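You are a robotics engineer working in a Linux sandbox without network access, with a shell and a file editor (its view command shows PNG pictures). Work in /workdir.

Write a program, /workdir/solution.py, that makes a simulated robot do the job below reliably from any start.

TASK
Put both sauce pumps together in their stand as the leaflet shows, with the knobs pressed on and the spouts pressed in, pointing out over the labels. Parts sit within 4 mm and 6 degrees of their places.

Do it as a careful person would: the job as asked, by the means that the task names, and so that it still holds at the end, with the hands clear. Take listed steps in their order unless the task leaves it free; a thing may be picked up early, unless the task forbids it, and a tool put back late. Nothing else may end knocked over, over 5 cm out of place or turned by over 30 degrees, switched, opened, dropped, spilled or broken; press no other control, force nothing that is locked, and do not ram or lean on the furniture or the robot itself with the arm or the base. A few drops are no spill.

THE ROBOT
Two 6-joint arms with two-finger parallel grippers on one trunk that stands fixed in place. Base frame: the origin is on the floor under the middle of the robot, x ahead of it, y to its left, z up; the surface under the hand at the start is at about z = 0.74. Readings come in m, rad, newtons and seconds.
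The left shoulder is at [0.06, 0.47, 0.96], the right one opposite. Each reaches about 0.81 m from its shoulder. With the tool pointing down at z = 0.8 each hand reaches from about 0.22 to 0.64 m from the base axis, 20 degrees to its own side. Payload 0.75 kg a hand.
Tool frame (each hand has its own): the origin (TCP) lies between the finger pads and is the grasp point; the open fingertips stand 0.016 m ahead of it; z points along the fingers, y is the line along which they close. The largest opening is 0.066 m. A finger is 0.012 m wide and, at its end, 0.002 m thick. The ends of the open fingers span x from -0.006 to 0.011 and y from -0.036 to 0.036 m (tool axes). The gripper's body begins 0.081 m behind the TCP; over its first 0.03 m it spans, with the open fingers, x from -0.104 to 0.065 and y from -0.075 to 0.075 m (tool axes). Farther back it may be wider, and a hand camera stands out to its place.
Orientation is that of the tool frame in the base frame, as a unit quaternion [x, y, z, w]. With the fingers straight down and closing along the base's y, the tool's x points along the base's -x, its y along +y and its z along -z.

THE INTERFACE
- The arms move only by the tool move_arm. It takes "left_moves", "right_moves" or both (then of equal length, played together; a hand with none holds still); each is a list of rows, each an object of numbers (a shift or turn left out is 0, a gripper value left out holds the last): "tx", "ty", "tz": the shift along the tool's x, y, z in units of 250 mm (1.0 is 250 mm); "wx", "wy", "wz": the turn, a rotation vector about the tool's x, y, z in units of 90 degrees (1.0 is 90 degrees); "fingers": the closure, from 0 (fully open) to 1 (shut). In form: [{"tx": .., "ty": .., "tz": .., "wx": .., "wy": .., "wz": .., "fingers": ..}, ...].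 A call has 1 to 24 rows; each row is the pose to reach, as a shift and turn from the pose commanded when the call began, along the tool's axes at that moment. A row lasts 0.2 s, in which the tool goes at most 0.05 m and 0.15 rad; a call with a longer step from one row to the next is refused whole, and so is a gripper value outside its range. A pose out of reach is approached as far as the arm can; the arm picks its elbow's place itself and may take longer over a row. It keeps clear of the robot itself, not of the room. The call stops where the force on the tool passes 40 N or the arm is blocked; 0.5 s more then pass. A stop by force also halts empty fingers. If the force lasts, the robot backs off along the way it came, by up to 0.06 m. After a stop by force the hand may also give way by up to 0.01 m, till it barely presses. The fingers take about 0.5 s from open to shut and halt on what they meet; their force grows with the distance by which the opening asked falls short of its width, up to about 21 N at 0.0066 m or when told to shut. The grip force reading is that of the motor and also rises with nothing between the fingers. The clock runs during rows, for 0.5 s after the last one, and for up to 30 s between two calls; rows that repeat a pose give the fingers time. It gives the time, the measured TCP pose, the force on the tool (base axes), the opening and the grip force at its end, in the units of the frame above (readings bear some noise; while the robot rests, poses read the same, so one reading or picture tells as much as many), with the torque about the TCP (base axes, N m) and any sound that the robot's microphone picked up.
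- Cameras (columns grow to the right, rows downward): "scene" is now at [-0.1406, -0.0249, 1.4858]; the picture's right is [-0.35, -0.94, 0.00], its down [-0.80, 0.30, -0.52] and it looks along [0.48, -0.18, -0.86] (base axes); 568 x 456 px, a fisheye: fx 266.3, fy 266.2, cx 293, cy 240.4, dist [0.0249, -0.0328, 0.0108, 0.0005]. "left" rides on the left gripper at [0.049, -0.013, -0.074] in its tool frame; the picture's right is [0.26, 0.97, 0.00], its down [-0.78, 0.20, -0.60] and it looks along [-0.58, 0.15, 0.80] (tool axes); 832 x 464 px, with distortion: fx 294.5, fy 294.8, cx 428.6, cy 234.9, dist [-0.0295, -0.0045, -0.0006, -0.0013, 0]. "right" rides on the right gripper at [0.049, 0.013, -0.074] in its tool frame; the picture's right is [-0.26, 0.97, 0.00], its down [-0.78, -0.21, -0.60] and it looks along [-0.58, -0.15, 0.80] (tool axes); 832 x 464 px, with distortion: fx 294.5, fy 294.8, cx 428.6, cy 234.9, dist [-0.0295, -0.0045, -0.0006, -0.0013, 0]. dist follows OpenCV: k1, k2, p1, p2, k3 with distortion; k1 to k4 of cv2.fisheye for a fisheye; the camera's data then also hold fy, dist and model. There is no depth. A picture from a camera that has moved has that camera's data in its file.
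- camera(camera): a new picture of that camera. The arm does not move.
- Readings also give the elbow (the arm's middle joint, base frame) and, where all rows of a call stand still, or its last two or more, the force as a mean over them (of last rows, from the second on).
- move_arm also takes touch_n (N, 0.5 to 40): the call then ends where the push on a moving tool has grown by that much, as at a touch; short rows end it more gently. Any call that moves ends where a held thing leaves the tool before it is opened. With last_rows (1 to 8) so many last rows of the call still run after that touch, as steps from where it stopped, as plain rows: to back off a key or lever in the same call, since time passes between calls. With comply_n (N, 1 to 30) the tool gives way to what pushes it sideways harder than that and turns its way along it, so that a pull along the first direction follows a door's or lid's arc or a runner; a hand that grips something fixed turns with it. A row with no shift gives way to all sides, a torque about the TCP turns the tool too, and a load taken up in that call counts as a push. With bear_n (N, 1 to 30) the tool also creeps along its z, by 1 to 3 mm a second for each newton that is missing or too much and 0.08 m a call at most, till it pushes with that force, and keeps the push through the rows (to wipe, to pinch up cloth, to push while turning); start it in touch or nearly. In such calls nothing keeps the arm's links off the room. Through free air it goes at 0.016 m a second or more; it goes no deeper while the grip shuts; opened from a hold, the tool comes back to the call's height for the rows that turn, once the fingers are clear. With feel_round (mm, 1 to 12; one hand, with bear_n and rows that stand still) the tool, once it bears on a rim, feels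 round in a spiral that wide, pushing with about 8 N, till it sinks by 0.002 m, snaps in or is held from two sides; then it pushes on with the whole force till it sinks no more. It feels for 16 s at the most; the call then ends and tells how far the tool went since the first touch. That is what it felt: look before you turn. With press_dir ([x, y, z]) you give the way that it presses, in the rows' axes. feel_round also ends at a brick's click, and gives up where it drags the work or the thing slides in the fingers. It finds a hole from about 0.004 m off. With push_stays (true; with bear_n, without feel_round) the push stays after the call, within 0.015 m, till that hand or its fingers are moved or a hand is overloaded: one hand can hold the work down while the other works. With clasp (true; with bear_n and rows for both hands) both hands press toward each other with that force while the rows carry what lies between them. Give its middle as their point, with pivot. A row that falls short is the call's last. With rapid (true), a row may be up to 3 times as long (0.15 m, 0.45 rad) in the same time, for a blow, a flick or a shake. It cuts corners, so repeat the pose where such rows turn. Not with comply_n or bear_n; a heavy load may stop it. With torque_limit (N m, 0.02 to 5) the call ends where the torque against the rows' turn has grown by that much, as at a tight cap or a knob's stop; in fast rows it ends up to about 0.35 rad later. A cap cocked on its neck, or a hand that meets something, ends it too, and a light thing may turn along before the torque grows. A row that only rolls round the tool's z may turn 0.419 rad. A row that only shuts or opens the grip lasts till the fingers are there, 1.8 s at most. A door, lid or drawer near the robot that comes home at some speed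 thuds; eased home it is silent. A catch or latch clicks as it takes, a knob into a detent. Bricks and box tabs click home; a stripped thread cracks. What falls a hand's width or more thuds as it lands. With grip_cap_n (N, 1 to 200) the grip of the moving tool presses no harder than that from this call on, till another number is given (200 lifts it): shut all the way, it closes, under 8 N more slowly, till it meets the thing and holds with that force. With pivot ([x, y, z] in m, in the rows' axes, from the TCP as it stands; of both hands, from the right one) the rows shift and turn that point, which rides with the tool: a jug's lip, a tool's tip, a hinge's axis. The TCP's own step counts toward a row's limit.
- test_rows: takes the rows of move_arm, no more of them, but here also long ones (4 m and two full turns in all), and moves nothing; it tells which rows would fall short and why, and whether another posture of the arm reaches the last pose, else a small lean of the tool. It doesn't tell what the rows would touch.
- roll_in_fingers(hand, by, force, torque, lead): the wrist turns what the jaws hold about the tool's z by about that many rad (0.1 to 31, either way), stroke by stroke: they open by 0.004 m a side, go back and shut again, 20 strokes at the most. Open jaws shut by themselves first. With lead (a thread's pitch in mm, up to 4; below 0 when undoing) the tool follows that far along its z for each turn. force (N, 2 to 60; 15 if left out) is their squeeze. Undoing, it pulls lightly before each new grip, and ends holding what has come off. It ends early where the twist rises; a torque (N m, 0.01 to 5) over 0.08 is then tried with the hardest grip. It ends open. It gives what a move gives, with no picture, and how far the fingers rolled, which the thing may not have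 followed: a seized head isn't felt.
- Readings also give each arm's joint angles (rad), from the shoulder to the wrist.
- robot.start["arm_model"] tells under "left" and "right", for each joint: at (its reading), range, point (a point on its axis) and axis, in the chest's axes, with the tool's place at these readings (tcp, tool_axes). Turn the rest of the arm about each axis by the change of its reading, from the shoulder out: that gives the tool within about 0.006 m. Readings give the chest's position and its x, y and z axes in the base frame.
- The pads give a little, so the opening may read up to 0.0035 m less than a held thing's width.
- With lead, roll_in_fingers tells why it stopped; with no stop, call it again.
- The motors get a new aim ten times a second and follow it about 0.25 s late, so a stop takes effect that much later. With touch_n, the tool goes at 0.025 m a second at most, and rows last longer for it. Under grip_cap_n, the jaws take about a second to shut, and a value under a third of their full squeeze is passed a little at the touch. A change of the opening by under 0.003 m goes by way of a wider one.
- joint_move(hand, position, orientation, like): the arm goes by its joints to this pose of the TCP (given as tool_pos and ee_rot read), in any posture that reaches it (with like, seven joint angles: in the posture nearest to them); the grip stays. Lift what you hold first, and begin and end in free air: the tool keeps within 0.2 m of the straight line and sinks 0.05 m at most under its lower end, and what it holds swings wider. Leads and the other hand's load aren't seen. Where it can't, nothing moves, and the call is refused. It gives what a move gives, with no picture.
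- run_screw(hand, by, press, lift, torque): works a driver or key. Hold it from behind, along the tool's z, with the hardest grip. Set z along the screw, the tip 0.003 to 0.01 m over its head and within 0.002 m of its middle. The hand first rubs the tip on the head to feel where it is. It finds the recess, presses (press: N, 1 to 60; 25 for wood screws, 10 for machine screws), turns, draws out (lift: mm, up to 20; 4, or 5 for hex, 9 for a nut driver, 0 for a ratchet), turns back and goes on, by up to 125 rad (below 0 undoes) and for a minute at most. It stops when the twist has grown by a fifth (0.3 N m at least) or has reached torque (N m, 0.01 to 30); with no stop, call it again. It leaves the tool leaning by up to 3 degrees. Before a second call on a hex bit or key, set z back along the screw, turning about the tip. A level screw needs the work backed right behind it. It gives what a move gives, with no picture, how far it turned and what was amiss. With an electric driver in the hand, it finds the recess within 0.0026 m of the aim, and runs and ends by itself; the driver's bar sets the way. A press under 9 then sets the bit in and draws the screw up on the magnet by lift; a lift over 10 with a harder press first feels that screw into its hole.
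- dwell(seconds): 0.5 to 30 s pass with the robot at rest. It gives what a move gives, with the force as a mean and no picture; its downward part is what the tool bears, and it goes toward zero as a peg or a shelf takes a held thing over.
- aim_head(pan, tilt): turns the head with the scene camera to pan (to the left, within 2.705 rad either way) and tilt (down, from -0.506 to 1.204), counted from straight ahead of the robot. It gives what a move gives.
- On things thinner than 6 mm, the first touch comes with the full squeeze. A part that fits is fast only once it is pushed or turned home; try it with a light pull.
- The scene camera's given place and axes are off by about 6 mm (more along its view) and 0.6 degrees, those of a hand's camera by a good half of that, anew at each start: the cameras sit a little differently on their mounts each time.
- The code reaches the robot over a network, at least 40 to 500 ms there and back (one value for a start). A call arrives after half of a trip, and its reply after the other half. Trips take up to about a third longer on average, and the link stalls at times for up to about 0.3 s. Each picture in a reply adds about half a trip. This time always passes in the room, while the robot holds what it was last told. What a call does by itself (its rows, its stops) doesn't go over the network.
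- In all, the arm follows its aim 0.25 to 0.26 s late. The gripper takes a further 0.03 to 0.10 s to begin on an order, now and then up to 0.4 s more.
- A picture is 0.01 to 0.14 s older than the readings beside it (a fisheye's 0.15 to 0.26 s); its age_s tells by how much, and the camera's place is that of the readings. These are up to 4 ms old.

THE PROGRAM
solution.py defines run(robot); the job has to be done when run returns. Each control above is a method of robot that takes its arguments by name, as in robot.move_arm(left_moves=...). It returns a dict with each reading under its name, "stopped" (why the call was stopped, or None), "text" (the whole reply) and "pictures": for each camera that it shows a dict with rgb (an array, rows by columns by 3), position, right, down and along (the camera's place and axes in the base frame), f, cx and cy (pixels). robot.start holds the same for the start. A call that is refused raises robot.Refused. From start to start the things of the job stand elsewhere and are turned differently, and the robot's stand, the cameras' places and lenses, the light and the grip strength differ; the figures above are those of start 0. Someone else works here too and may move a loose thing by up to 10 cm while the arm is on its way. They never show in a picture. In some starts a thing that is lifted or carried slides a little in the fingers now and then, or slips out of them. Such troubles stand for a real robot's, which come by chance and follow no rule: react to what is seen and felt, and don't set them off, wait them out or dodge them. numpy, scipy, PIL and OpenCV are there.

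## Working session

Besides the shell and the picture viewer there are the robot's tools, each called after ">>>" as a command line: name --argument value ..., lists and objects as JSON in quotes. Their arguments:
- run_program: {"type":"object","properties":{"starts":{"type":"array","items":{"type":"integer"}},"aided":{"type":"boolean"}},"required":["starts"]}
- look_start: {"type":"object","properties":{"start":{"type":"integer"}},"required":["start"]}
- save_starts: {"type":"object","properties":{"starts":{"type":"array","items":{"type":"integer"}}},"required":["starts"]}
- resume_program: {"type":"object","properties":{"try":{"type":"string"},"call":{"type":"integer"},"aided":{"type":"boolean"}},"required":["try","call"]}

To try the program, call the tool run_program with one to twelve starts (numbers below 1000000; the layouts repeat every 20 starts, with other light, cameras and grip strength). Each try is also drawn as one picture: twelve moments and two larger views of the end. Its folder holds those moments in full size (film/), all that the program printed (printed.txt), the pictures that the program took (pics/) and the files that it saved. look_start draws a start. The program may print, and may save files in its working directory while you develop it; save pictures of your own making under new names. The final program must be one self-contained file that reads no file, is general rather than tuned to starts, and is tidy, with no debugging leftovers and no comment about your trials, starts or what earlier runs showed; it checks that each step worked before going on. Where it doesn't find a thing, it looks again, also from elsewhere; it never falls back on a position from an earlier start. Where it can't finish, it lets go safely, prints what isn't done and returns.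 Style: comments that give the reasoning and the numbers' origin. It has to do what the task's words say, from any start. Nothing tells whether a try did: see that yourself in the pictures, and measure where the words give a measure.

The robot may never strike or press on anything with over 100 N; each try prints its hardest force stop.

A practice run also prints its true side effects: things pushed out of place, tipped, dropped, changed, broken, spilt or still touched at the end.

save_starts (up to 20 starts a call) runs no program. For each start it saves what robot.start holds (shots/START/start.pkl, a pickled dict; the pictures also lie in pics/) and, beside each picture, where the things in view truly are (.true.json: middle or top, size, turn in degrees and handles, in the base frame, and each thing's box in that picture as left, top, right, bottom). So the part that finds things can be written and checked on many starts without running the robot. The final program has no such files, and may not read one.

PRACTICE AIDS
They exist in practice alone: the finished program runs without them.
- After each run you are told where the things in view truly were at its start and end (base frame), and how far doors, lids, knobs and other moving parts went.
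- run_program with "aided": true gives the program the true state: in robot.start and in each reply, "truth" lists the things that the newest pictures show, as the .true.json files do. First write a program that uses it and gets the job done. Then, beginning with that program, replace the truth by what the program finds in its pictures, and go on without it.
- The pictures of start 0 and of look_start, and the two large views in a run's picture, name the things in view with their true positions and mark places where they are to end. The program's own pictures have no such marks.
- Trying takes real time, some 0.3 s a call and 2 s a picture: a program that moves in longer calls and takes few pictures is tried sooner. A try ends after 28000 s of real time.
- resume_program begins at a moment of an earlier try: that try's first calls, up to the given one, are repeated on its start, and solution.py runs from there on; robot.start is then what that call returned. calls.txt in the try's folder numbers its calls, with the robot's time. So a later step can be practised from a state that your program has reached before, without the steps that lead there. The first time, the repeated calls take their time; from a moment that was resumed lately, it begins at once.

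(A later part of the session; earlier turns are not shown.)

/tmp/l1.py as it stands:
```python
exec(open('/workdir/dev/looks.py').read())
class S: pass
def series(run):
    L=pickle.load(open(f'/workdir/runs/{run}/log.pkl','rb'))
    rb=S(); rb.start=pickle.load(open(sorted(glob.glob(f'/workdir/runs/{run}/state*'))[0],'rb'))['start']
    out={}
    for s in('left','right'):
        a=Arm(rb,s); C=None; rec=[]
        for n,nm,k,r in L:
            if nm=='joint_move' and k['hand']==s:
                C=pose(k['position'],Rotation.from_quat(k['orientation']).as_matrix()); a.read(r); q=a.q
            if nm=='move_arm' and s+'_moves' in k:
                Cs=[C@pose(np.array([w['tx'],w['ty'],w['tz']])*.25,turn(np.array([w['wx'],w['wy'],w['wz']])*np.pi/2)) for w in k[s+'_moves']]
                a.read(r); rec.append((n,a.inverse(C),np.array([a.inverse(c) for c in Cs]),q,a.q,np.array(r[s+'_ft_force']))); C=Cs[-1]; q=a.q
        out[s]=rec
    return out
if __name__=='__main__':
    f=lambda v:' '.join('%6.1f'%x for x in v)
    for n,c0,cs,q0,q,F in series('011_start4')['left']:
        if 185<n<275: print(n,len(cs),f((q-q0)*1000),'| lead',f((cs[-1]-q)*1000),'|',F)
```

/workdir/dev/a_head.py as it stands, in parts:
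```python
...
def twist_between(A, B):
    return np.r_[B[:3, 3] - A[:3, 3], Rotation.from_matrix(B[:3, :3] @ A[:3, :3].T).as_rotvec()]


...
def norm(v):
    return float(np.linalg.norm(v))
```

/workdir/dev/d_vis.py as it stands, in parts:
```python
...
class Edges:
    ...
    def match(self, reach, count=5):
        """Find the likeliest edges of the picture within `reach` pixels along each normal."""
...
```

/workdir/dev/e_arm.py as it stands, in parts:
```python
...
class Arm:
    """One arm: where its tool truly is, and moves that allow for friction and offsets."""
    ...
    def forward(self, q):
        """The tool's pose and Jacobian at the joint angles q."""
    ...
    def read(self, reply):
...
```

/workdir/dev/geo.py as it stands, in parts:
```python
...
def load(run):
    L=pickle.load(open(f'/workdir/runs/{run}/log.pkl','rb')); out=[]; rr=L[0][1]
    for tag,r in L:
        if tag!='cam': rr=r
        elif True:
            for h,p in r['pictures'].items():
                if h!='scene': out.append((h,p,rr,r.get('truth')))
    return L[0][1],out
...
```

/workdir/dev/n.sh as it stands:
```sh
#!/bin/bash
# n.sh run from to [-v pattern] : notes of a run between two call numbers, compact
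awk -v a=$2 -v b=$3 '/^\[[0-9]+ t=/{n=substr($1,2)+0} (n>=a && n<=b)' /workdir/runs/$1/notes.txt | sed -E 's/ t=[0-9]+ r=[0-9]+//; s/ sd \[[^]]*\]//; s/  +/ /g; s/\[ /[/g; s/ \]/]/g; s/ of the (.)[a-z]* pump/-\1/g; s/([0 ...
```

```bash
cat > /tmp/l2.py <<'E'
exec(open('/tmp/l1.py').read().split("if __name__")[0])
L=pickle.load(open('/workdir/runs/011_start4/log.pkl','rb'))
rb=S(); rb.start=pickle.load(open(sorted(glob.glob('/workdir/runs/011_start4/state*'))[0],'rb'))['start']
a=Arm(rb,'right'); q0=None
f=lambda v:' '.join('%6.1f'%x for x in v)
for n,nm,k,r in L:
    if 186<=n<=216 and nm=='move_arm':
        a.read(r); q0=a.q if q0 is None else q0
        print(n,'R' if 'right_moves' in k else ' ',f((a.q-q0)*1000),r['right_tool_pos'],r['right_joint angles'])
E
export OMP_NUM_THREADS=1; python /tmp/l2.py; cd /workdir; dev/n.sh 011_start4 186 216 | grep 'hand \['
```

```text
186 R    0.0    0.0    0.0    0.0    0.0    0.0 [0.4077, -0.1187, 0.9361] [0.585, 0.253, 0.0, 1.862, 0.932, 0.679, -1.47]
187      0.4    1.2   -4.1   -5.0    2.8    6.2 [0.408, -0.1183, 0.9365] [0.585, 0.253, 0.0, 1.859, 0.932, 0.679, -1.47]
189      0.6    1.7   -4.7   -7.9    2.0    6.6 [0.4082, -0.1184, 0.9362] [0.586, 0.255, 0.0, 1.859, 0.929, 0.679, -1.468]
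191      0.5    2.4   -4.6   -6.1    2.0    3.6 [0.4082, -0.1183, 0.936] [0.586, 0.255, 0.0, 1.859, 0.929, 0.677, -1.468]
192      0.8    2.6   -4.9   -6.3    1.9    3.9 [0.4082, -0.1182, 0.936] [0.586, 0.255, 0.0, 1.859, 0.929, 0.677, -1.468]
193      1.5    1.7   -3.5   -5.9   -1.5    2.7 [0.4083, -0.1182, 0.936] [0.586, 0.255, 0.0, 1.859, 0.929, 0.677, -1.468]
194      1.7    1.9   -3.7   -6.0   -1.6    3.0 [0.4083, -0.1181, 0.936] [0.586, 0.255, 0.0, 1.857, 0.929, 0.677, -1.468]
195      1.7    1.9   -3.7   -6.0   -1.6    3.0 [0.4083, -0.1181, 0.936] [0.586, 0.255, 0.0, 1.857, 0.929, 0.677, -1.468]
196      1.8    2.3   -4.3   -6.2   -1.5    3.3 [0.4084, -0.118, 0.936] [0.586, 0.255, 0.0, 1.857, 0.929, 0.677, -1.468]
197      1.8    2.3   -4.3   -6.2   -1.5    3.3 [0.4084, -0.118, 0.936] [0.586, 0.255, 0.0, 1.857, 0.927, 0.677, -1.468]
200      2.0    2.6   -4.4   -6.0   -1.8    3.2 [0.4084, -0.1179, 0.9359] [0.586, 0.255, 0.0, 1.857, 0.927, 0.675, -1.468]
201      2.2    2.7   -4.6   -6.1   -1.9    3.5 [0.4084, -0.1178, 0.9359] [0.586, 0.255, 0.0, 1.857, 0.927, 0.675, -1.468]
202      2.2    2.7   -4.6   -6.1   -1.9    3.5 [0.4084, -0.1178, 0.9359] [0.586, 0.255, 0.0, 1.857, 0.927, 0.675, -1.468]
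203      2.2    2.9   -4.5   -5.8   -2.1    3.1 [0.4084, -0.1178, 0.9358] [0.588, 0.255, 0.0, 1.857, 0.927, 0.675, -1.468]
204      2.2    2.9   -4.5   -5.8   -2.1    3.1 [0.4084, -0.1178, 0.9358] [0.588, 0.255, 0.0, 1.857, 0.927, 0.675, -1.468]
207      1.0    4.0   -6.1   -4.7    0.9    0.9 [0.4086, -0.1178, 0.9359] [0.588, 0.257, 0.0, 1.857, 0.927, 0.675, -1.468]
208      1.9    3.4   -5.2   -6.0   -1.8    3.2 [0.4086, -0.1178, 0.9358] [0.588, 0.257, 0.0, 1.857, 0.927, 0.675, -1.468]
209      1.9    3.4   -5.2   -6.0   -1.8    3.2 [0.4086, -0.1178, 0.9358] [0.588, 0.257, 0.0, 1.857, 0.927, 0.675, -1.468]
210      1.9    3.4   -5.2   -6.0   -1.8    3.2 [0.4086, -0.1178, 0.9358] [0.588, 0.257, 0.0, 1.857, 0.927, 0.675, -1.468]
213      2.0    3.8   -6.1   -7.1   -1.0    3.0 [0.4086, -0.1177, 0.9358] [0.588, 0.257, 0.0, 1.857, 0.927, 0.675, -1.468]
214      2.0    4.0   -5.9   -6.8   -1.1    2.6 [0.4086, -0.1177, 0.9357] [0.588, 0.257, 0.0, 1.857, 0.927, 0.675, -1.468]
215      2.0    4.0   -5.9   -6.8   -1.1    2.6 [0.4086, -0.1177, 0.9357] [0.588, 0.257, 0.0, 1.857, 0.927, 0.675, -1.468]
216      2.2    3.7   -5.6   -6.7   -1.3    2.6 [0.4085, -0.1177, 0.9357] [0.588, 0.257, 0.0, 1.857, 0.927, 0.675, -1.468]
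[188] left hand [0.2 0.9 -0.0 0. -0.0 0.1] [0.6 690.4]
[190] left hand [0.2 0.0 -0.3 0.0 -0.0 0.0] [0.7 590.6]
[199] left hand [-0.7 -0.8 0.0 0.2 0.1 0.0] [0.6 847.3]
[199] right hand [0.7 0.9 0.5 -0.2 -0.1 -0.2] [0.8 618.2]
[206] left hand [0.2 -0.0 0.1 -0.0 -0.1 -0.0] [0.6 775.6]
[206] right hand [-0.0 0.2 -0.1 -0.0 -0.0 -0.] [0.8 587.]
[212] left hand [0.1 0.2 -0.1 0.1 0.1 -0.0] [0.6 758.5]
[212] right hand [-0.0 0.0 -0.1 -0.0 -0.0 0.0] [0.8 600.7]
```

```bash
cat > /tmp/l3.py <<'E'
exec(open('/tmp/l1.py').read().split("if __name__")[0])
L=pickle.load(open('/workdir/runs/011_start4/log.pkl','rb'))
rb=S(); rb.start=pickle.load(open(sorted(glob.glob('/workdir/runs/011_start4/state*'))[0],'rb'))['start']
f=lambda v:' '.join('%6.1f'%x for x in v)
for s in('left','right'):
    a=Arm(rb,s); D={True:[],False:[]}
    for n,nm,k,r in L:
        if nm=='move_arm':
            a.read(r); qj=np.array(r[s+'_joint angles'])[[0,1,3,4,5,6]]*([-1,1,1,-1,1,-1] if s=='left' else 1)
            Tj=a.forward(qj)[0]; Tp=a.forward(a.q)[0]
            D[s+'_moves' in k].append(np.r_[(a.q-qj)*1000,twist_between(Tj,Tp)*1000])
            if s=='left' and 186<n<217: print(n,f(D[s+'_moves' in k][-1]))
    for m in D: print(s,m,len(D[m]),'mean',f(np.mean(D[m],0)),'\n            sd  ',f(np.std(D[m],0)))
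E
export OMP_NUM_THREADS=1; python /tmp/l3.py
```

```text
187   -0.5  197.1 -198.8    0.1    1.6   -1.1   37.0  -28.3  -37.9   -0.1    0.0    0.5
189    0.3  195.7 -193.6    0.5   -4.5    0.0   34.4  -25.8  -42.1   -1.0   -2.2    0.2
191    0.8  195.7 -195.9   -1.8   -0.6    1.9   33.1  -25.1  -43.1   -1.4    0.0    0.1
192    0.5  195.7 -196.0   -0.7   -1.3   -0.1   32.9  -25.0  -43.4   -1.4   -1.0    1.1
193    1.3  194.7 -195.6   -0.2   -0.7   -1.1   33.3  -24.6  -42.9   -1.2   -1.0    2.6
194    0.8  195.6 -196.9    0.8   -2.6   -0.0   34.0  -25.3  -42.7   -1.8   -3.6    0.5
195   -0.7  196.8 -196.1   -1.8   -2.0   -0.0   33.0  -25.8  -43.4   -1.9   -0.3    0.4
196   -0.3  196.5 -196.7    0.7   -0.7   -0.3   35.3  -26.8  -40.5   -0.1   -1.1   -0.4
197   -0.8  196.8 -196.6   -0.1   -0.1    0.1   22.6  -30.3  -46.7    0.0    0.1   -0.9
200   -0.8  196.8 -198.5   -0.5    2.1   -0.6   22.3  -30.1  -46.6   -0.1    0.7   -0.1
201   -0.6  196.0 -195.3    1.1   -0.4    0.1   22.4  -29.6  -47.1    0.9   -0.7   -0.9
202   -0.2  195.3 -194.4    0.4   -2.5   -1.7   22.6  -29.6  -47.0   -1.2   -1.1    1.4
203    0.0  196.2 -196.3    0.4   -0.3   -1.0   22.6  -29.5  -47.0   -0.2   -0.4    0.9
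204    0.3  195.0 -196.4   -0.8   -0.5   -0.8   22.6  -29.5  -46.4   -2.1   -0.4    1.2
207   -0.1  194.9 -194.2    0.8   -2.1   -1.6   22.5  -29.2  -47.1   -0.9   -1.2    1.3
208   -0.1  196.7 -198.6   -0.3    3.8   -1.3   22.2  -29.2  -46.9    1.2    1.6    1.3
209    1.0  196.9 -197.9   -0.7    1.3   -0.3   22.8  -29.2  -47.1   -0.3    0.7    1.5
210    0.3  195.6 -195.5    0.6   -3.1   -0.7   22.8  -29.5  -47.0   -2.1   -2.2    0.8
213    0.6  195.0 -194.6   -0.3   -2.5   -1.1   22.5  -29.2  -47.1   -2.0   -0.9    1.7
214   -0.5  197.6 -199.5    0.8    1.0   -0.4   22.5  -29.7  -47.1   -0.3   -1.0   -0.3
215   -1.7  195.9 -195.2    1.5   -2.4   -1.6   21.9  -29.7  -47.4   -0.6   -2.0   -0.4
216    0.1  194.4 -195.4    0.1   -2.0   -0.5   23.7  -30.8  -45.0   -2.4   -1.8    0.5
left True 207 mean   -0.1  196.1 -196.6    0.2   -0.3   -0.9   26.3  -27.5  -43.7   -0.6   -0.5    0.7 
            sd      0.7    1.0    1.8    1.5    1.7    1.5    8.6    8.9    8.3    1.1    1.2    1.2
left False 187 mean    0.1  196.1 -196.4    0.1   -0.2   -0.8   25.2  -47.6  -22.1   -1.1   -0.0    0.5 
            sd      0.8    0.7    1.1    2.5    1.6    2.4    8.9    8.1    8.1    1.2    1.1    1.1
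right True 187 mean   -0.1  195.4 -195.2    0.2   -0.8    0.4   33.3   26.8  -38.5    0.5   -0.3   -0.7 
            sd      0.8    0.9    1.5    1.3    1.6    1.4    8.5    9.5   10.0    1.2    1.2    1.1
right False 207 mean   -0.3  195.5 -195.4    1.5   -0.0   -0.6   49.4   28.6  -15.4    1.0    0.2   -0.6 
            sd      0.8    0.8    1.2    2.0    1.2    2.1    3.4    4.6    6.5    1.1    1.1    1.0
```

```bash
cat > /tmp/l4.py <<'E'
exec(open('/tmp/l1.py').read().split("if __name__")[0])
import re
from scipy.optimize import least_squares
data=[]
for run in ['011_start0','011_start2','011_start3','011_start4','011_start5','010_start0','010_start1']:
    bad=set()
    for l in open(f'/workdir/runs/{run}/notes.txt'):
        m=re.match(r'\[(\d+) .*?\]\s+(\w+) (\S+)',l)
        if not m: continue
        n=int(m[1])
        if m[2] in('press','pull'): bad|={n,n+1,n+4}
        if m[2]=='down' and (float(m[3])<-8 or run<'011'): bad.add(n)
    for s,rec in series(run).items():
        data.append([(n,c0,cs,q0,q,n not in bad and n>12) for n,c0,cs,q0,q,F in rec if n<(470 if run[-1] in '34' else 300)])
rb=S(); rb.start=pickle.load(open(sorted(glob.glob('/workdir/runs/011_start4/state*'))[0],'rb'))['start']; A=Arm(rb,'left')
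JJ={}
for i,d in enumerate(data):
    for n,c0,cs,q0,q,ok in d:
        T,J=A.forward(q); JJ[i,n]=J[:3]+np.cross(J[3:].T,[0,0,-0.035]).T
pickle.dump((data,JJ),open('/tmp/leads.pkl','wb'))
# lead when a joint has clearly moved
for j in range(6):
    rows=[]
    for i,d in enumerate(data):
        X=[];y=[]
        for n,c0,cs,q0,q,ok in d:
            if ok and abs(q[j]-q0[j])>0.008 and np.abs(q-q0).max()<0.15:
                X.append([1,np.sign(q[j]-q0[j])]); y.append((cs[-1]-q)[j]*1000)
        if len(y)>8:
            X=np.array(X);y=np.array(y); b=np.linalg.lstsq(X,y,rcond=None)[0]; rows.append((*b,(y-X@b).std()))
    print(j,' | '.join('%5.1f %4.1f (%3.1f)'%r for r in rows[:9]))
E
export OMP_NUM_THREADS=1; python /tmp/l4.py
```

```text
0 
1 -25.1 15.8 (2.9) | -22.5 15.9 (3.1) | -24.2 16.6 (3.6) | -21.7 16.3 (3.1) | -23.5 16.6 (3.6) | -20.6 14.7 (3.4) | -24.9 17.0 (4.6) | -21.9 14.4 (4.0) | -25.0 18.2 (3.0)
2  -7.3  5.5 (5.0) | -10.6  4.5 (5.4) |  -6.8  4.9 (6.2) |  -9.3  5.0 (4.9) |  -8.4  3.4 (4.8) |  -9.9  6.6 (4.4) |  -8.0  5.9 (8.0) |  -9.2  4.3 (6.7) | -10.2  5.6 (4.8)
3  -1.1 -0.2 (3.4) |   2.9  3.2 (4.5) |   0.8  1.2 (4.1) |   1.6  2.1 (2.7) |  -1.0  2.1 (4.7) |   2.8  3.4 (4.1) |  -0.7  0.9 (4.1) |   0.3  0.5 (2.0) |   4.3  2.1 (3.1)
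4  -2.4  3.0 (4.6) |  -0.6  2.0 (5.6) |  -2.1  1.9 (4.5) |  -1.2  3.1 (4.2) |  -2.6  0.7 (5.2) |  -1.3  2.7 (4.7) |  -0.8  2.9 (5.1) |  -1.0  2.7 (5.1) |  -0.5  0.9 (5.2)
5   1.0 -1.8 (4.3) |  -2.2  0.5 (3.0) |  -0.7  0.6 (4.4) |  -1.5  2.2 (4.5) |   0.7  1.0 (4.8) |  -0.3  1.1 (5.1) |  -0.4  1.0 (3.9) |  -3.1  1.3 (2.1) |  -0.6 -0.1 (4.3)
```

```bash
cat > /tmp/l5.py <<'E'
import pickle, numpy as np
from scipy.optimize import least_squares
np.set_printoptions(precision=2,suppress=True,linewidth=200)
data,JJ=pickle.load(open('/tmp/leads.pkl','rb'))
def droop(q,p):
    s1,s2,s3=np.sin(q[1]+0.0),np.sin(q[1]+q[2]),np.sin(q[1]+q[2]+q[4])
    return np.array([0,p[0]+p[1]*s1+p[2]*s2,p[3]+p[4]*s2+p[5]*s3,p[6]*np.sin(q[3]),p[7]*s3,0])*1e-3
def run(P,dp,g,Pk=0,keep=None):
    E=[];C=[];K=[]
    for i,d in enumerate(data):
        D=np.zeros(6)
        for n,c0,cs,q0,q,ok in d:
            Pj=P*1e-3*np.array([1,1+Pk*(np.sin(q[1])-0.75),1,1,1,1])
            x=q0.copy(); dr=droop(q,dp)+D
            for c in cs: x=np.clip(x,c-dr-Pj,c-dr+Pj)
            e=q-x
            small=np.abs(q-q0).max()<0.12
            if ok:
                D=D-g*np.clip(e,-0.02,0.02)
                E.append(e); C.append(JJ[i,n]@e); K.append(small)
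    return np.array(E)*1000,np.array(C)*1000,np.array(K)
def rep(tag,E,C,K):
    r=lambda x:np.percentile(np.abs(x),68,axis=0)
    print(tag,'small',K.sum(),r(E[K]),r(C[K]),'p90 xy %.2f'%np.percentile(np.linalg.norm(C[K,:2],axis=1),90),'| long',r(C[~K]),E[~K].mean(0))
P0=np.array([2.7,15.5,6,2.5,3,2]); d0=np.array([-21,0,0,-9,0,0,0,0.])
for g in(1,.7,.5,.3,.15,.05,0): rep(f'g={g}',*run(P0,d0,g))
def res(x):
    E,C,K=run(x[:6],x[6:14],0.15,x[14]); return np.r_[(E/[1.5,3,5,4,4.5,4]).ravel(),C.ravel()/1.0]
x=least_squares(res,np.r_[P0,d0,0],loss='soft_l1',diff_step=0.02,x_scale=1.0,max_nfev=12).x if 0 else None
def jac(x):
    r=res(x); return np.stack([(res(x+h*e)-res(x-h*e))/(2*h) for e,h in zip(np.eye(15),[.3]*14+[.05])],1)
x=least_squares(res,np.r_[P0,d0,0],jac=jac,loss='soft_l1',max_nfev=8).x; print(x)
for g in(1,.5,.3,.15,.05,0): rep(f'g={g}',*run(x[:6],x[6:14],g,x[14]))
E
export OMP_NUM_THREADS=1; time python /tmp/l5.py
```

```text
g=1 small 673 [1.54 3.49 5.71 3.73 5.85 4.63] [1.06 0.95 1.4 ] p90 xy 2.58 | long [2.05 1.73 5.24] [-2.17  0.01 -2.15 -1.6   0.63  4.61]
g=0.7 small 673 [1.38 3.34 5.44 3.3  5.45 4.19] [0.93 0.83 1.41] p90 xy 2.19 | long [1.82 1.44 4.53] [-2.18 -0.48 -2.02 -1.54  0.54  4.54]
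g=0.5 small 673 [1.3  3.35 5.23 3.16 5.26 4.  ] [0.89 0.76 1.37] p90 xy 1.97 | long [1.75 1.36 4.25] [-2.19 -0.95 -2.01 -1.49  0.42  4.45]
g=0.3 small 673 [1.33 3.35 4.95 3.   4.78 3.88] [0.88 0.74 1.44] p90 xy 1.90 | long [1.64 1.23 3.52] [-2.2  -1.49 -2.09 -1.42  0.31  4.33]
g=0.15 small 673 [1.33 3.29 4.71 2.91 4.58 3.64] [0.91 0.77 1.46] p90 xy 1.88 | long [1.58 1.15 2.93] [-2.19 -1.87 -2.29 -1.39  0.31  4.26]
g=0.05 small 673 [1.31 3.27 4.9  3.07 4.69 3.59] [0.95 0.78 1.54] p90 xy 1.92 | long [1.42 1.11 2.23] [-2.15 -1.98 -2.53 -1.43  0.5   4.23]
g=0 small 673 [1.32 3.54 5.16 3.17 4.7  3.6 ] [0.97 0.86 1.75] p90 xy 1.94 | long [1.32 1.01 2.31] [-2.03 -1.56 -2.86 -1.61  1.29  4.29]
[  2.55  16.07   6.27   1.96   2.71   2.48  -5.2  -17.16  -5.46  -0.91  -8.05  -0.29   6.87  -3.48   0.76]
g=1 small 673 [1.52 3.47 5.83 3.56 5.8  4.66] [1.02 0.9  1.4 ] p90 xy 2.43 | long [1.54 1.37 1.47] [-2.18  0.8  -2.13 -1.57  0.6   4.59]
g=0.5 small 673 [1.33 2.94 5.25 3.12 5.33 4.01] [0.87 0.74 1.21] p90 xy 1.91 | long [1.3  1.12 1.06] [-2.19  0.69 -1.97 -1.41  0.16  4.42]
g=0.3 small 673 [1.38 2.83 4.96 3.03 4.81 3.81] [0.81 0.71 1.21] p90 xy 1.79 | long [1.23 1.01 1.01] [-2.2   0.65 -2.02 -1.38 -0.07  4.31]
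g=0.15 small 673 [1.36 2.74 4.73 2.83 4.51 3.7 ] [0.8  0.71 1.19] p90 xy 1.71 | long [1.18 0.99 1.  ] [-2.19  0.63 -2.16 -1.39 -0.18  4.25]
g=0.05 small 673 [1.35 2.72 4.83 2.82 4.68 3.6 ] [0.79 0.73 1.24] p90 xy 1.73 | long [1.14 0.95 0.96] [-2.15  0.56 -2.3  -1.46 -0.14  4.24]
g=0 small 673 [1.35 2.87 5.17 2.81 4.59 3.56] [0.79 0.73 1.36] p90 xy 1.76 | long [1.07 0.92 0.92] [-2.03  0.34 -2.29 -1.64  0.14  4.31]
real	0m30.245s
user	0m29.800s
sys	0m0.154s
```

```bash
cd /workdir; sed -i 's/; s\/(\[0-9\]\\.\[0-9\])\[0-9\]\/\\1\/g/; s\/([0-9]\\.[0-9])[0-9]\\b\/\\1\/g/' dev/n.sh; cat dev/n.sh | tail -1; dev/n.sh 011_start4 437 600 'hand \[|settle|approach|saved|lifted|\] (jar|barrel|stand|grip)[-a-z]* \[|at grasp' | sed -E 's/truth.*(red piston.*)/truth \1/; s/(yellow jar|barrel|spring) \[[^;]*; //g' | cut -c1-260 | head -120
```

```text
awk -v a=$2 -v b=$3 '/^\[[0-9]+ t=/{n=substr($1,2)+0} (n>=a && n<=b)' /workdir/runs/$1/notes.txt | sed -E 's/ t=[0-9]+ r=[0-9]+//; s/ sd \[[^]]*\]//; s/  +/ /g; s/\[ /[/g; s/ \]/]/g; s/ of the (.)[a-z]* pump/-\1/g; s/([0-9]\.[0-9])[0-9]\b/\1/g' | grep -vE "${4:-^\$}"
[438] seen [0.6 -0.2 -5.0] [-0.1 -0.2 0.0] pad [-0.2 -0.0 21.2]
[438] above seat [0.6 -0.2 1.9 -0.1 -0.2 0.0]
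[443] lid-y [0.6 -0.1 0.5 0.0 -0.1 0.6] [0.8 249.0]
[443] placed [0.6 -0.1 0.5 0.0 -0.1 0.6]
[443] truth red piston [0 51 110] t0 z70-151; lid [0 51 108] t0 z96-121; yellow piston [2 -49 110] t0 z70-151; lid [2 -49 108] t0 z96-121
[443] ===== spout-r
[443] plan left lean 15.0 [-0.4 1.1 0.9 0.0 0.8 -0.2] [-1.0 0.9 0.9 0.2 1.1 -0.8]
[446] spout-r [-0.1 -0.3 0. 0. -0. -0.0] [0.8 98.3]
[448] spout-r [-0.1 -0.2 0. 0. -0. 0.2] [0.9 138.4]
[450] gap 0.014 moved [1.0 -0.1 -0.5 -0.4 0.0 0.2]
[454] lid-r [-0.0 0.0 -0.1 0.1 0.0 0.] [0.8 228.]
[454] seen [0.4 -0.3 26.5] [-0.1 -0.4 -1.0] pad [0.5 -0.1 20.2]
[455] down 12.0 [0.9 0.1 13.2] [0.6 -0.1 1.3]
[458] lid-r [-0. -0.0 0.0 0.0 -0.0 0.0] [0.8 223.5]
[458] seen [-0.4 -0.0 4.5] [0.1 0.0 0.0] pad [0.5 -0.1 20.1]
[459] down -2.4 [-0.1 0.6 -1.2] [0.7 -1.1 3.7]
[460] down -9.0 [0.2 -0.4 -3.3] [-1.1 1.3 6.]
[461] down -9.0 [0.4 -0.5 -3.5] [-0.6 0.3 6.]
[462] press 4 [-0.4 0.7 -4.4] [0.3 -0.7 6.7] [0.3 25.6 6.3 -3.9 1.9 1.1]
[463] press 8 [-0.7 1.1 -5.2] [3.2 -5.3 9.8] [-0.0 31.6 17.0 -5.2 3.8 -2.1]
[464] !!! heard: snap
[464] press 15 [-2.0 2.0 -9.4] [3.7 -6.0 14.2] [-0.1 44.5 19.8 -7.1 13.1 6.3]
[465] press 25 [-2.7 1.8 -12.7] [4.0 -6.7 26.0] [0.9 61.7 44.5 -14.0 9.7 1.1]
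[468] lid-r [-1.0 0.8 -0.0 -0.1 -0. -0.1] [0.8 204.8]
[468] seen [0.2 0.3 -8.8] [-0.2 -1.4 -1.0] pad [-0.6 0. 16.4]
[468] above seat [0.2 0.3 0.1 -0.2 -1.4 -1.0]
[473] spout-r [-0.1 0.2 -0. -0.1 -0.8 0.1] [0.8 82.]
[473] placed [-0.1 0.2 -0. -0.1 -0.8 0.1]
[473] truth red piston [-1 51 110] t0 z70-151; lid [-1 52 108] t0 z96-121; yellow piston [2 -49 110] t0 z70-151; lid [2 -49 108] t0 z96-121; spout [-53 53 133] t1 z108-157
[473] ===== spout-y
[473] plan right lean 0.0 [0.2 0.9 1.1 -0. 1.0 -0.2] [0.8 0.7 1.1 0. 1.2 0.3]
[476] spout-y [-0.5 0.0 0. -0. -0. -0.1] [0.9 99.]
[478] spout-y [0.4 -0.4 0. 0. 0. 0.3] [0.8 130.1]
[482] gap 0.014 moved [1.5 0.3 -0.1 -0.1 -0.0 -0.0]
[486] lid-y [0.0 0.1 0.0 -0.1 0.0 0.1] [0.6 173.8]
[486] seen [-0.6 1.8 23.9] [0.7 -0.4 -1.1] pad [1.3 0.9 20.5]
[487] down 12.0 [-0.2 -0.5 10.9] [-0.5 0.4 0.6]
[490] lid-y [-0.1 0.0 -0.0 -0.0 -0.0 -0.0] [0.7 173.9]
[490] seen [-0.4 -0.3 4.7] [0.0 0.3 -0.0] pad [1.3 0.9 20.5]
[491] down -2.2 [0.6 0.2 0.4] [0.8 0.2 2.2]
[492] down -9.0 [0.7 0.4 -5.3] [-1.7 -1.3 7.5]
[493] down -9.0 [0.7 0.5 -5.3] [-1.5 -3.2 4.8]
[494] press 4 [0.5 0.4 -6.0] [2.2 2.1 9.2] [-0.1 23.1 8.5 0.1 2.2 -0.2]
[495] press 8 [0. -0. -8.5] [2.7 3.1 8.8] [-0.6 32.0 4.9 1.3 11. 0.7]
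[496] !!! heard: snap
[496] press 15 [-0.2 -0.3 -10.6] [3.1 3.0 18.5] [-0.8 46.2 13.5 2.6 11.6 -3.6]
[497] press 25 [-1.2 -1.1 -15.0] [1.9 2.1 25.6] [-0.5 56.4 33.3 1.1 2.4 -0.7]
[500] lid-y [-0.1 -0.6 0.1 0.0 0.0 0.0] [0.6 178.3]
[500] seen [-1.4 -0.2 -11.6] [-0.2 0.9 0.3] pad [1.3 0.7 17.2]
[500] above seat [-1.4 -0.2 -2.6 -0.2 0.9 0.3]
[505] spout-y [-0.5 -0.2 -0.8 0.0 -0.2 0.] [0.5 66.2]
[505] placed [-0.5 -0.2 -0.8 0.0 -0.2 0.]
[505] truth red piston [-1 51 110] t0 z70-151; lid [-1 52 108] t0 z96-121; yellow piston [1 -49 110] t0 z70-151; lid [0 -49 108] t0 z96-121; spout [-53 53 133] t1 z108-157; spout [-52 -49 133] t1 z108-157
[505] ===== knob-r
[505] plan right lean 15.0 [0.2 0.6 1.8 0.4 0.6 -1.6] [0.9 0.9 0.8 0.0 1.1 -0.1]
[508] knob-r [0.6 0.5 0. -0. 0. -0.0] [0.9 88.6]
[510] knob-r [0.1 -0.1 0. -0. 0. -0.0] [0.9 116.5]
[512] gap 0.0309 moved [1.1 1.4 0.9 -0.0 -0.3 0.1]
[516] piston-r [0.0 -0.0 1.0 -0.0 0.1 0.] [0.4 67.1]
[516] seen [-1.5 -0.9 20.3] [0.1 1.5 0.0] pad [-0.1 1.2 21.7]
[517] down 12.0 [2.8 -0.1 14.0] [5.4 6.6 -0.4]
[521] piston-r [-0.0 -0.0 0.6 -0.1 -0.0 0.] [0.5 43.2]
[521] seen [-0.3 -0.7 2.9] [0.1 0.5 0.] pad [-0.1 1.3 21.5]
[522] down -4.1 [1.2 -0.0 0.6] [2.9 4.5 0.3]
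[523] !!! heard: snap
[523] down -9.0 [2.1 2.4 -0.7] [1.6 1.7 13.2]
[526] piston-r [-0.0 0.0 0.1 -1.3 -0.2 0.0] [0.4 54.3]
[526] seen [0.3 0.0 5.7] [-0. 0.6 -0.0] pad [-0.1 1.2 21.6]
[529] piston-r [-0. -0.0 0.5 0.0 -0.1 0.] [0.4 50.9]
[529] seen [0.1 0.0 5.1] [-0.2 0.2 -0.] pad [-0.1 1.2 21.5]
[530] down -1.8 [-0.2 0.5 -1.1] [4.5 6.6 1.1]
[531] down -8.8 [1.7 2.5 -1.6] [-0.3 -1.4 12.8]
[534] piston-r [0.0 0.0 -0.3 -0.3 0.7 -0.0] [0.4 65.1]
[534] seen [0.5 0.6 7.7] [-0.7 0.5 0.] pad [-0.1 1.0 21.6]
[537] piston-r [-0.0 0.0 1.1 -0.0 -0.3 0.0] [0.4 55.3]
[537] seen [0.3 0.2 3.6] [-0.3 0.6 -0.0] pad [-0.1 1.0 21.6]
[538] down -3.4 [0.4 -0.2 -2.1] [3.8 6.2 0.6]
[539] down -9.0 [1.1 0.9 -2.3] [-1.2 -2. 8.1]
[542] piston-r [-0.0 0.0 0.3 -0.2 0.0 0.] [0.4 58.6]
[542] seen [0.2 0.3 4.8] [-0.7 0.8 -0.0] pad [-0.1 0.9 21.6]
[545] piston-r [-0.0 -0.0 0.5 0.5 0.1 -0.0] [0.4 58.6]
[545] seen [-0.0 0.3 4.4] [-0.8 -0.1 0.0] pad [-0.1 0.9 21.6]
[546] down -2.5 [-0.0 -0.2 -3.4] [5.3 6.7 0.]
[547] down -9.0 [0.3 0.2 -3.5] [-2.4 -4.2 5.9]
[548] down -9.0 [0.6 1. -3.6] [-4.1 -7.2 6.1]
[549] press 4 [0.5 0.8 -3.6] [-2.9 -4.1 6.4] [-0.5 23.1 15.6 1.3 0.5 -2.3]
[550] press 8 [0.4 0.5 -3.7] [0.5 0.2 11.6] [0.2 29.4 27.4 -1.2 -2. 0.2]
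[551] press 15 [-0.1 -0.3 -3.8] [-1.5 -1.8 19.0] [0.3 48.4 33.3 -1.9 4.8 -0.7]
[552] press 25 [-2.5 -3.5 -7.4] [-0.6 -1.1 24.4] [0.0 67.2 46.9 -2.5 2.4 0.4]
[555] piston-r [-0.0 -0.0 -0.1 1.2 -1.0 -0.] [0.5 34.3]
[555] seen [-0.2 -0.1 -2.7] [-0.2 -0.1 -0.] pad [-0.0 1.0 17.9]
[555] above seat [-0.3 -0.1 6.3 -0.2 -0.1 -0.]
[560] knob-r [0.8 0.1 6.0 -0.4 0.3 -0.] [0.8 111.8]
[560] placed [0.8 -0.2 6.0 -0.1 0.5 -0.]
[560] truth red piston [-1 51 110] t0 z70-151; lid [-1 51 108] t0 z96-121; yellow piston [1 -49 110] t0 z70-151; lid [0 -49 108] t0 z96-121; spout [-53 52 133] t1 z108-157; red knob [-1 51 154] t0 z142-167; spout [-52 -49 133] t1 z109-157
[560] ===== knob-y
[560] plan left lean 35.0 [-0.3 0.8 1.5 -0.9 0.7 1.9] [-1. 1. 0.7 -0.0 0.7 0.0]
[563] knob-y [0.3 0.1 -0. 0. 0. 0.0] [0.8 95.]
[565] knob-y [0.3 -0.8 0. 0. 0. 0.0] [0.8 122.2]
[567] gap 0.0306 moved [-0.1 -1.5 0.3 -0.3 -0.1 -0.1]
[571] piston-y [0.0 0.0 0.9 0.1 -0.0 -0.] [0.3 67.0]
[571] seen [-2.3 -1.9 24.9] [0.0 0.1 0.] pad [-0.1 -0.9 21.4]
[572] down 12.0 [2.9 2.0 11.4] [1.4 -0.8 1.1]
[578] piston-y [0.0 0.0 0.7 -0.2 -0.3 0.] [0.2 70.4]
[578] seen [1.6 -0.6 8.0] [-0.0 0.0 -0.] pad [-0.0 -1.1 21.3]
[580] !!! heard: snap
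[582] Traceback (most recent call last):
 File "solution.py", line 1389, in hooked
 try: f(r)
 ~^^^
 File "solution.py", line 1303, in run
 assemble(bench, part)
 ~~~~~~~~^^^^^^^^^^^^^
 File "solution.py", line 1285, in assemble
 fitting.carry_out()
 ~~~~~~~~~~~~~~~~~^^
 File "solution.py", line 1258, in carry_out
 self.enter(gate)
 ~~~~~~~~~~^^^^^^
 File "solution.py", line 1245, in enter
```

```bash
cd /workdir; F='hand \[|settle|approach|saved|lifted|\] (jar|barrel|stand|grip)[-a-z]* \[|at grasp'; for r in 011_start0 011_start2 011_start3; do echo "#### $r"; dev/n.sh $r 30 600 "$F" | grep -E '=====|plan|!!!|placed|above|gap' | sed -E 's/moved.*//; s/\[[-0-9. ]*\] \[[-0-9. ]*\]$//' | tr '\n' ' ' | sed 's/\[[0-9]*\] =====/\n/g' | cut -c1-220; echo; done
```

```text
#### 011_start0

 jar-r [33] plan left lean 15.0  [43] gap 0.0554  [64] above seat [0.4 -0.3 1.9 -0.0 0.2 0.3] [69] placed [1.3 -0.0 -0.0 -0.1 -0.3 0.2] 
 jar-y [69] plan right lean 10.0  [76] gap 0.0556  [96] above seat [0.3 1.5 -0.0 0.2 0.2 0.1] [101] placed [0.8 0.5 0.0 -0.0 -0.0 0.2] 
 barrel-r [101] plan left lean 30.0  [108] gap 0.0302  [141] above seat [-0.9 0.6 0.7 0.8 0.2 -0.] [146] placed [-0.0 0. 0.5 0.0 0.1 0.0] 
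 barrel-y [146] plan right lean 25.0  [153] gap 0.0304  [180] above seat [0.6 0.1 0.3 -0.3 -0.1 -0.] [185] placed [0.1 -0.0 -0.0 -0.1 0.2 0.0] 
 ball-r [185] plan left lean 5.0  [193] gap 0.0143  [208] placed [0. 0. -0. 0. 0. -0.] 
 ball-y [208] plan right lean 0.0  [215] gap 0.0146  

#### 011_start2

 jar-r [36] plan left lean 25.0  [43] gap 0.0554  [64] above seat [0.3 -1.2 3.1 0.1 0.2 0.2] [69] placed [1. -0.4 0.3 0.0 -0.0 0.2] 
 jar-y [69] plan right lean 5.0  [78] gap 0.0554  [114] above seat [-0.3 0.7 0.3 -0.2 0. -0.0] [119] placed [-0.0 0.5 0.4 -0.0 -0.1 0.0] 
 barrel-r [119] plan left lean 30.0  [126] gap 0.0302  [162] above seat [-0.8 1.5 0.8 1.7 1.1 -0.] [167] placed [-0.3 0.4 0.4 -0.1 -0.0 -0.0] 
 barrel-y [167] plan right lean 15.0  [177] gap 0.0302  [199] above seat [0.0 0.2 0.1 -0.3 0.0 0.] [204] placed [0.0 0.0 0.4 -0.2 0.1 -0.] 
 ball-r [204] plan left lean 10.0  [214] gap 0.0142  [230] placed [0. -0. 0. 0. 0. -0.] 
 ball-y [230] plan right lean 0.0  [237] gap 0.014  [251] placed [-0. 0. 0. 0. -0. -0.] 
 spring-r [251] plan left lean 15.0  [261] gap 0.0219  [278] placed [-0. -0. 0. 0. 0. -0.] 
 spring-y [278] plan right lean 0.0  [285] gap 0.0215  [302] placed [-0. 0. 0. 0. -0. 0.] 
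 piston-r [302] plan right lean 15.0  [310] gap 0.0107  [331] above seat [1.4 0.7 12.5 -1.0 0.0 0.0] [336] placed [-0.4 -0.2 1.0 0.1 -0.1 -0.0] 
 piston-y [336] plan left lean 40.0  [343] gap 0.0108  [359] above seat [10.7 5.7 11.0 0.1 -0.6 -0.] [364] placed [-0.0 0.2 -0.3 -0.3 -0.1 0.0] 
 lid-r [364] plan left lean 15.0  [371] gap 0.0227  

#### 011_start3

 jar-r [35] plan left lean 25.0  [42] gap 0.0551  [60] above seat [0.4 -0.9 0.0 -0.0 0.1 0.0] [65] placed [1.2 -0.5 0.1 0.0 -0.2 -0.3] 
 jar-y [65] plan right lean 15.0  [73] gap 0.0553  [91] above seat [-0.9 0.4 0.1 -0.0 0.0 0.1] [96] placed [-0.5 0.6 0.7 -0.0 -0.1 0.1] 
 barrel-r [96] plan left lean 30.0  [103] gap 0.031  [129] above seat [-0.9 1.0 0.4 0.6 0.4 -0.] [134] placed [-0.1 0.0 0.5 0.2 0.0 -0.0] 
 barrel-y [134] plan right lean 25.0  [141] gap 0.0302  [165] above seat [-0.8 0.2 0.0 -0.1 0.3 0.] [170] placed [-0.4 -0.0 -0.1 -0.1 -0.1 -0.0] 
 ball-r [170] plan left lean 10.0  [177] gap 0.0143  [201] placed [-0. 0. 0. -0. -0. -0.] 
 ball-y [201] plan right lean 0.0  [208] gap 0.0142  [223] placed [0. -0. 0. 0. 0. 0.] 
 spring-r [223] plan left lean 15.0  [231] gap 0.0221  [259] placed [-0. -0. 0. -0. -0. -0.] 
 spring-y [259] plan right lean 0.0  [266] gap 0.0216  [283] placed [0. -0. 0. -0. -0. 0.] 
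 piston-r [283] plan right lean 25.0  [290] gap 0.0109  [306] above seat [1.5 2.4 12.1 1.8 -1.1 -0.0] [311] placed [-0.8 0.4 1.5 -0.3 -0.5 0.] 
 piston-y [311] plan left lean 40.0  [319] gap 0.0108  [342] above seat [0.5 -1.0 10.5 0.1 0.1 0.] [347] placed [0.1 0.1 2.9 -0.0 0.0 -0.0] 
 lid-r [347] plan left lean 15.0  [354] gap 0.0227  [380] above seat [0.2 0.5 -0.0 -0.2 -0.0 -0.6] [385] placed [-0.2 -0.2 0.6 0.4 0.3 -0.5] 
 lid-y [385] plan right lean 0.0  [392] gap 0.0229  [422] above seat [0.7 0.0 0.1 -0.0 0.0 -0.7] [427] placed [0.1 -0.0 0.3 0.0 -0.1 -0.5] 
 spout-r [427] plan left lean 20.0  [434] gap 0.0133  [451] !!! heard: snap [455] above seat [-0.6 0.0 -1.6 0.1 1.1 0.9] [460] placed [0.3 0.1 -0.3 -0.1 -0.5 0.1] 
 spout-y [460] plan right lean 5.0  [467] gap 0.0136  [480] !!! heard: snap [485] above seat [0.5 -0.3 0.4 0.9 -1.2 0.0] [490] placed [-0.2 -0.0 -0.4 0.0 -0.1 0.0] 
 knob-r [490] plan right lean 10.0  [497] gap 0.0306  [507] !!! heard: snap 
```

```bash
cd /workdir; echo '### 6'; dev/n.sh 011_start6 0 30 'File|\^|~' | cut -c1-200 | head -20; echo '### 5';  dev/n.sh 011_start5 96 120 'File|\^|~' | cut -c1-200 | head -20; echo '### 2'; dev/n.sh 011_start2 128 185 'hand \[|settle|approach|saved|lifted|\] (jar|stand|grip)[-a-z]* \[' | cut -c1-200 | head -50
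```

```text
### 6
[14] stand off [-176.7 10.2 0. 0. 0. 8.1]
[16] right hand [2.7 -0.1 1.5 -0.2 0.0 -0.6] [0.6 376.3]
[16] stand [-0.2 0.3 -0. -0. 0. -0.1] [0.6 199.6]
[18] right hand [0.0 -0.2 -0.8 -0.1 -0.1 -0.2] [0.1 218.6]
[19] settle [6.5 4.3 19.8]
[20] settle [5.8 3.1 19.7]
[21] settle [6.0 3.4 19.7]
[22] !!! stopped in row 5 (right hand): the force on the tool passed its limit at 40 N (the readings are from after the stop); the commanded pose is now the measured one
[22] Traceback (most recent call last):
 try: f(r)
 if STATE[0] is None: bench.survey(); pull_stand(bench) # dev
 arm.settle(stand.T @ hold, aside=3 * MM, height=3 * MM)
 self.move(goal)
 self.follow(path, touching, **options)
 self.aim(aims + aims[-1:], **options)
 raise Trouble(self.reply["stopped"])
<run_path>.Trouble: stopped in row 5 (right hand): the force on the tool passed its limit at 40 N (the readings are from after the stop); the commanded pose is now the measured one

[22] cpu 23
### 5
[99] left hand [0.2 0.3 -0.2 -0.2 0.2 0.0] [0.8 449.6]
[99] right hand [0.0 -0.5 1.8 0.0 -0.1 0.] [0.7 498.1]
[99] jar-y [0.2 0.5 0.8 -0.1 0. 0.0] [0.8 251.4]
[99] placed [0.2 0.5 0.8 -0.1 0. 0.0]
[99] truth red jar [-1 51 55] t0 z8-103; yellow jar [1 -49 55] t0 z8-103
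[99] saved state
[99] ===== barrel-r
[99] plan left lean 30.0 [-0.3 1.1 0.6 0.0 0.8 -0.1] [-0.7 0.8 1.2 -0.5 0.7 1.1]
[101] approach [-2.2 0.4 -4.1 -0.2 0.4 0.1]
[102] left hand [1.7 -0.7 0.7 -0. 0.4 0.1] [0.7 361.4]
[102] barrel-r [-0.7 -0.0 -0. -0. -0. -0.0] [0.4 135.6]
[103] approach [1.2 0.4 0.1 -0.2 -0.2 -0.0]
[104] left hand [-0.2 -0. -0.2 0.0 -0.0 0.1] [0.6 444.2]
[104] barrel-r [0.5 -0.2 -0. 0. 0. -0.1] [0.4 181.4]
[105] settle [0.7 0.0 0.0]
[105] at grasp [0.7 0.0 0.0 0.1 0.1 0.3]
[106] gap 0.0301 moved [1.2 -0.1 0.2 0.1 0.1 0.1]
[107] lifted, gap 0.0
[108] !!! stopped in row 1 (left hand): the held thing left the tool; the commanded pose is now the measured one
[108] Traceback (most recent call last):
### 2
[130] seen [3.3 -3.3 30.6] [-0.7 -0.9 0.0] pad [-0.4 0.1 79.]
[131] down 12.0 [-1.2 2.5 8.8] [-0.5 -0.2 -0.9]
[137] seen [-0.3 -1.4 3.8] [0.1 0.1 -0.] pad [-0.5 0.2 79.1]
[141] seen [-0.0 0.4 5.6] [0.0 -0.1 0.] pad [-0.5 0.2 79.1]
[142] down -1.3 [-0.0 0.7 -1.1] [0.2 -0.3 0.6]
[143] down -8.3 [-0.9 1.6 -10.2] [-0.6 1.3 -0.3]
[144] down -9.0 [-0.7 0.3 -11.8] [-1.6 2.3 -0.5]
[145] down 29.1 [1.9 -2.7 34.0] [1. 0. -1.1]
[146] down 12.0 [-0.6 -0.2 10.4] [0.3 -1.3 -0.1]
[149] seen [-1.6 0.4 4.3] [0.6 0.1 -0.] pad [-0.4 0.1 79.]
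[154] seen [0.9 0.1 5.0] [0.0 0. -0.] pad [-0.3 0.1 78.9]
[155] down -2.0 [1.7 -0.5 -1.0] [-0.2 0.4 0.7]
[156] down -9.0 [1.0 -1.5 -5.1] [-0.5 2.3 5.2]
[157] down -9.0 [-0.2 -0.1 -9.1] [0.2 0.3 -0.8]
[158] down -20.0 [-1.4 0.0 -18.4] [-0.7 0.5 -0.1]
[159] press 4 [-1.2 0.4 -19.7] [-0.6 0.9 7.6] [0.7 22.7 10.2 2.2 7.9 5.6]
[162] seen [-0.9 1.4 -19.1] [1.7 1.1 -0.] pad [0.2 0.2 78.6]
[162] above seat [-0.8 1.5 0.8 1.7 1.1 -0.]
[167] barrel-r [-0.3 0.4 0.4 -0.1 -0.0 -0.0] [0.8 82.7]
[167] placed [-0.3 0.4 0.4 -0.1 -0.0 -0.0]
[167] truth red jar [0 51 55] t0 z8-103; barrel [-1 51 56] t0 z12-100; yellow jar [0 -49 55] t0 z8-103
[167] ===== barrel-y
[167] plan right lean 15.0 [0.2 1.0 0.8 0.0 1.0 -0.1] [0.7 0.7 1.4 0.1 0.8 -0.6]
[170] barrel-y [0.1 -0.0 -0. -0. 0. -0.1] [0.7 145.0]
[172] barrel-y [0.0 0.3 -0. -0. 0. -0.0] [0.6 184.5]
[176] at grasp [-0.1 0.2 1.7 0.1 -0.2 0.1]
[177] gap 0.0302 moved [-0.6 -0.2 1.0 0.2 -0.0 -0.3]
[181] seen [-0.8 1.3 30.3] [0.2 -0.6 -0.] pad [-0.3 0.0 79.2]
[182] down 12.0 [1.2 -3.9 11.1] [-1.3 -0.6 0.5]
[185] seen [-0.3 0.1 4.9] [0.0 -0.1 -0.] pad [-0.3 0. 79.2]
```

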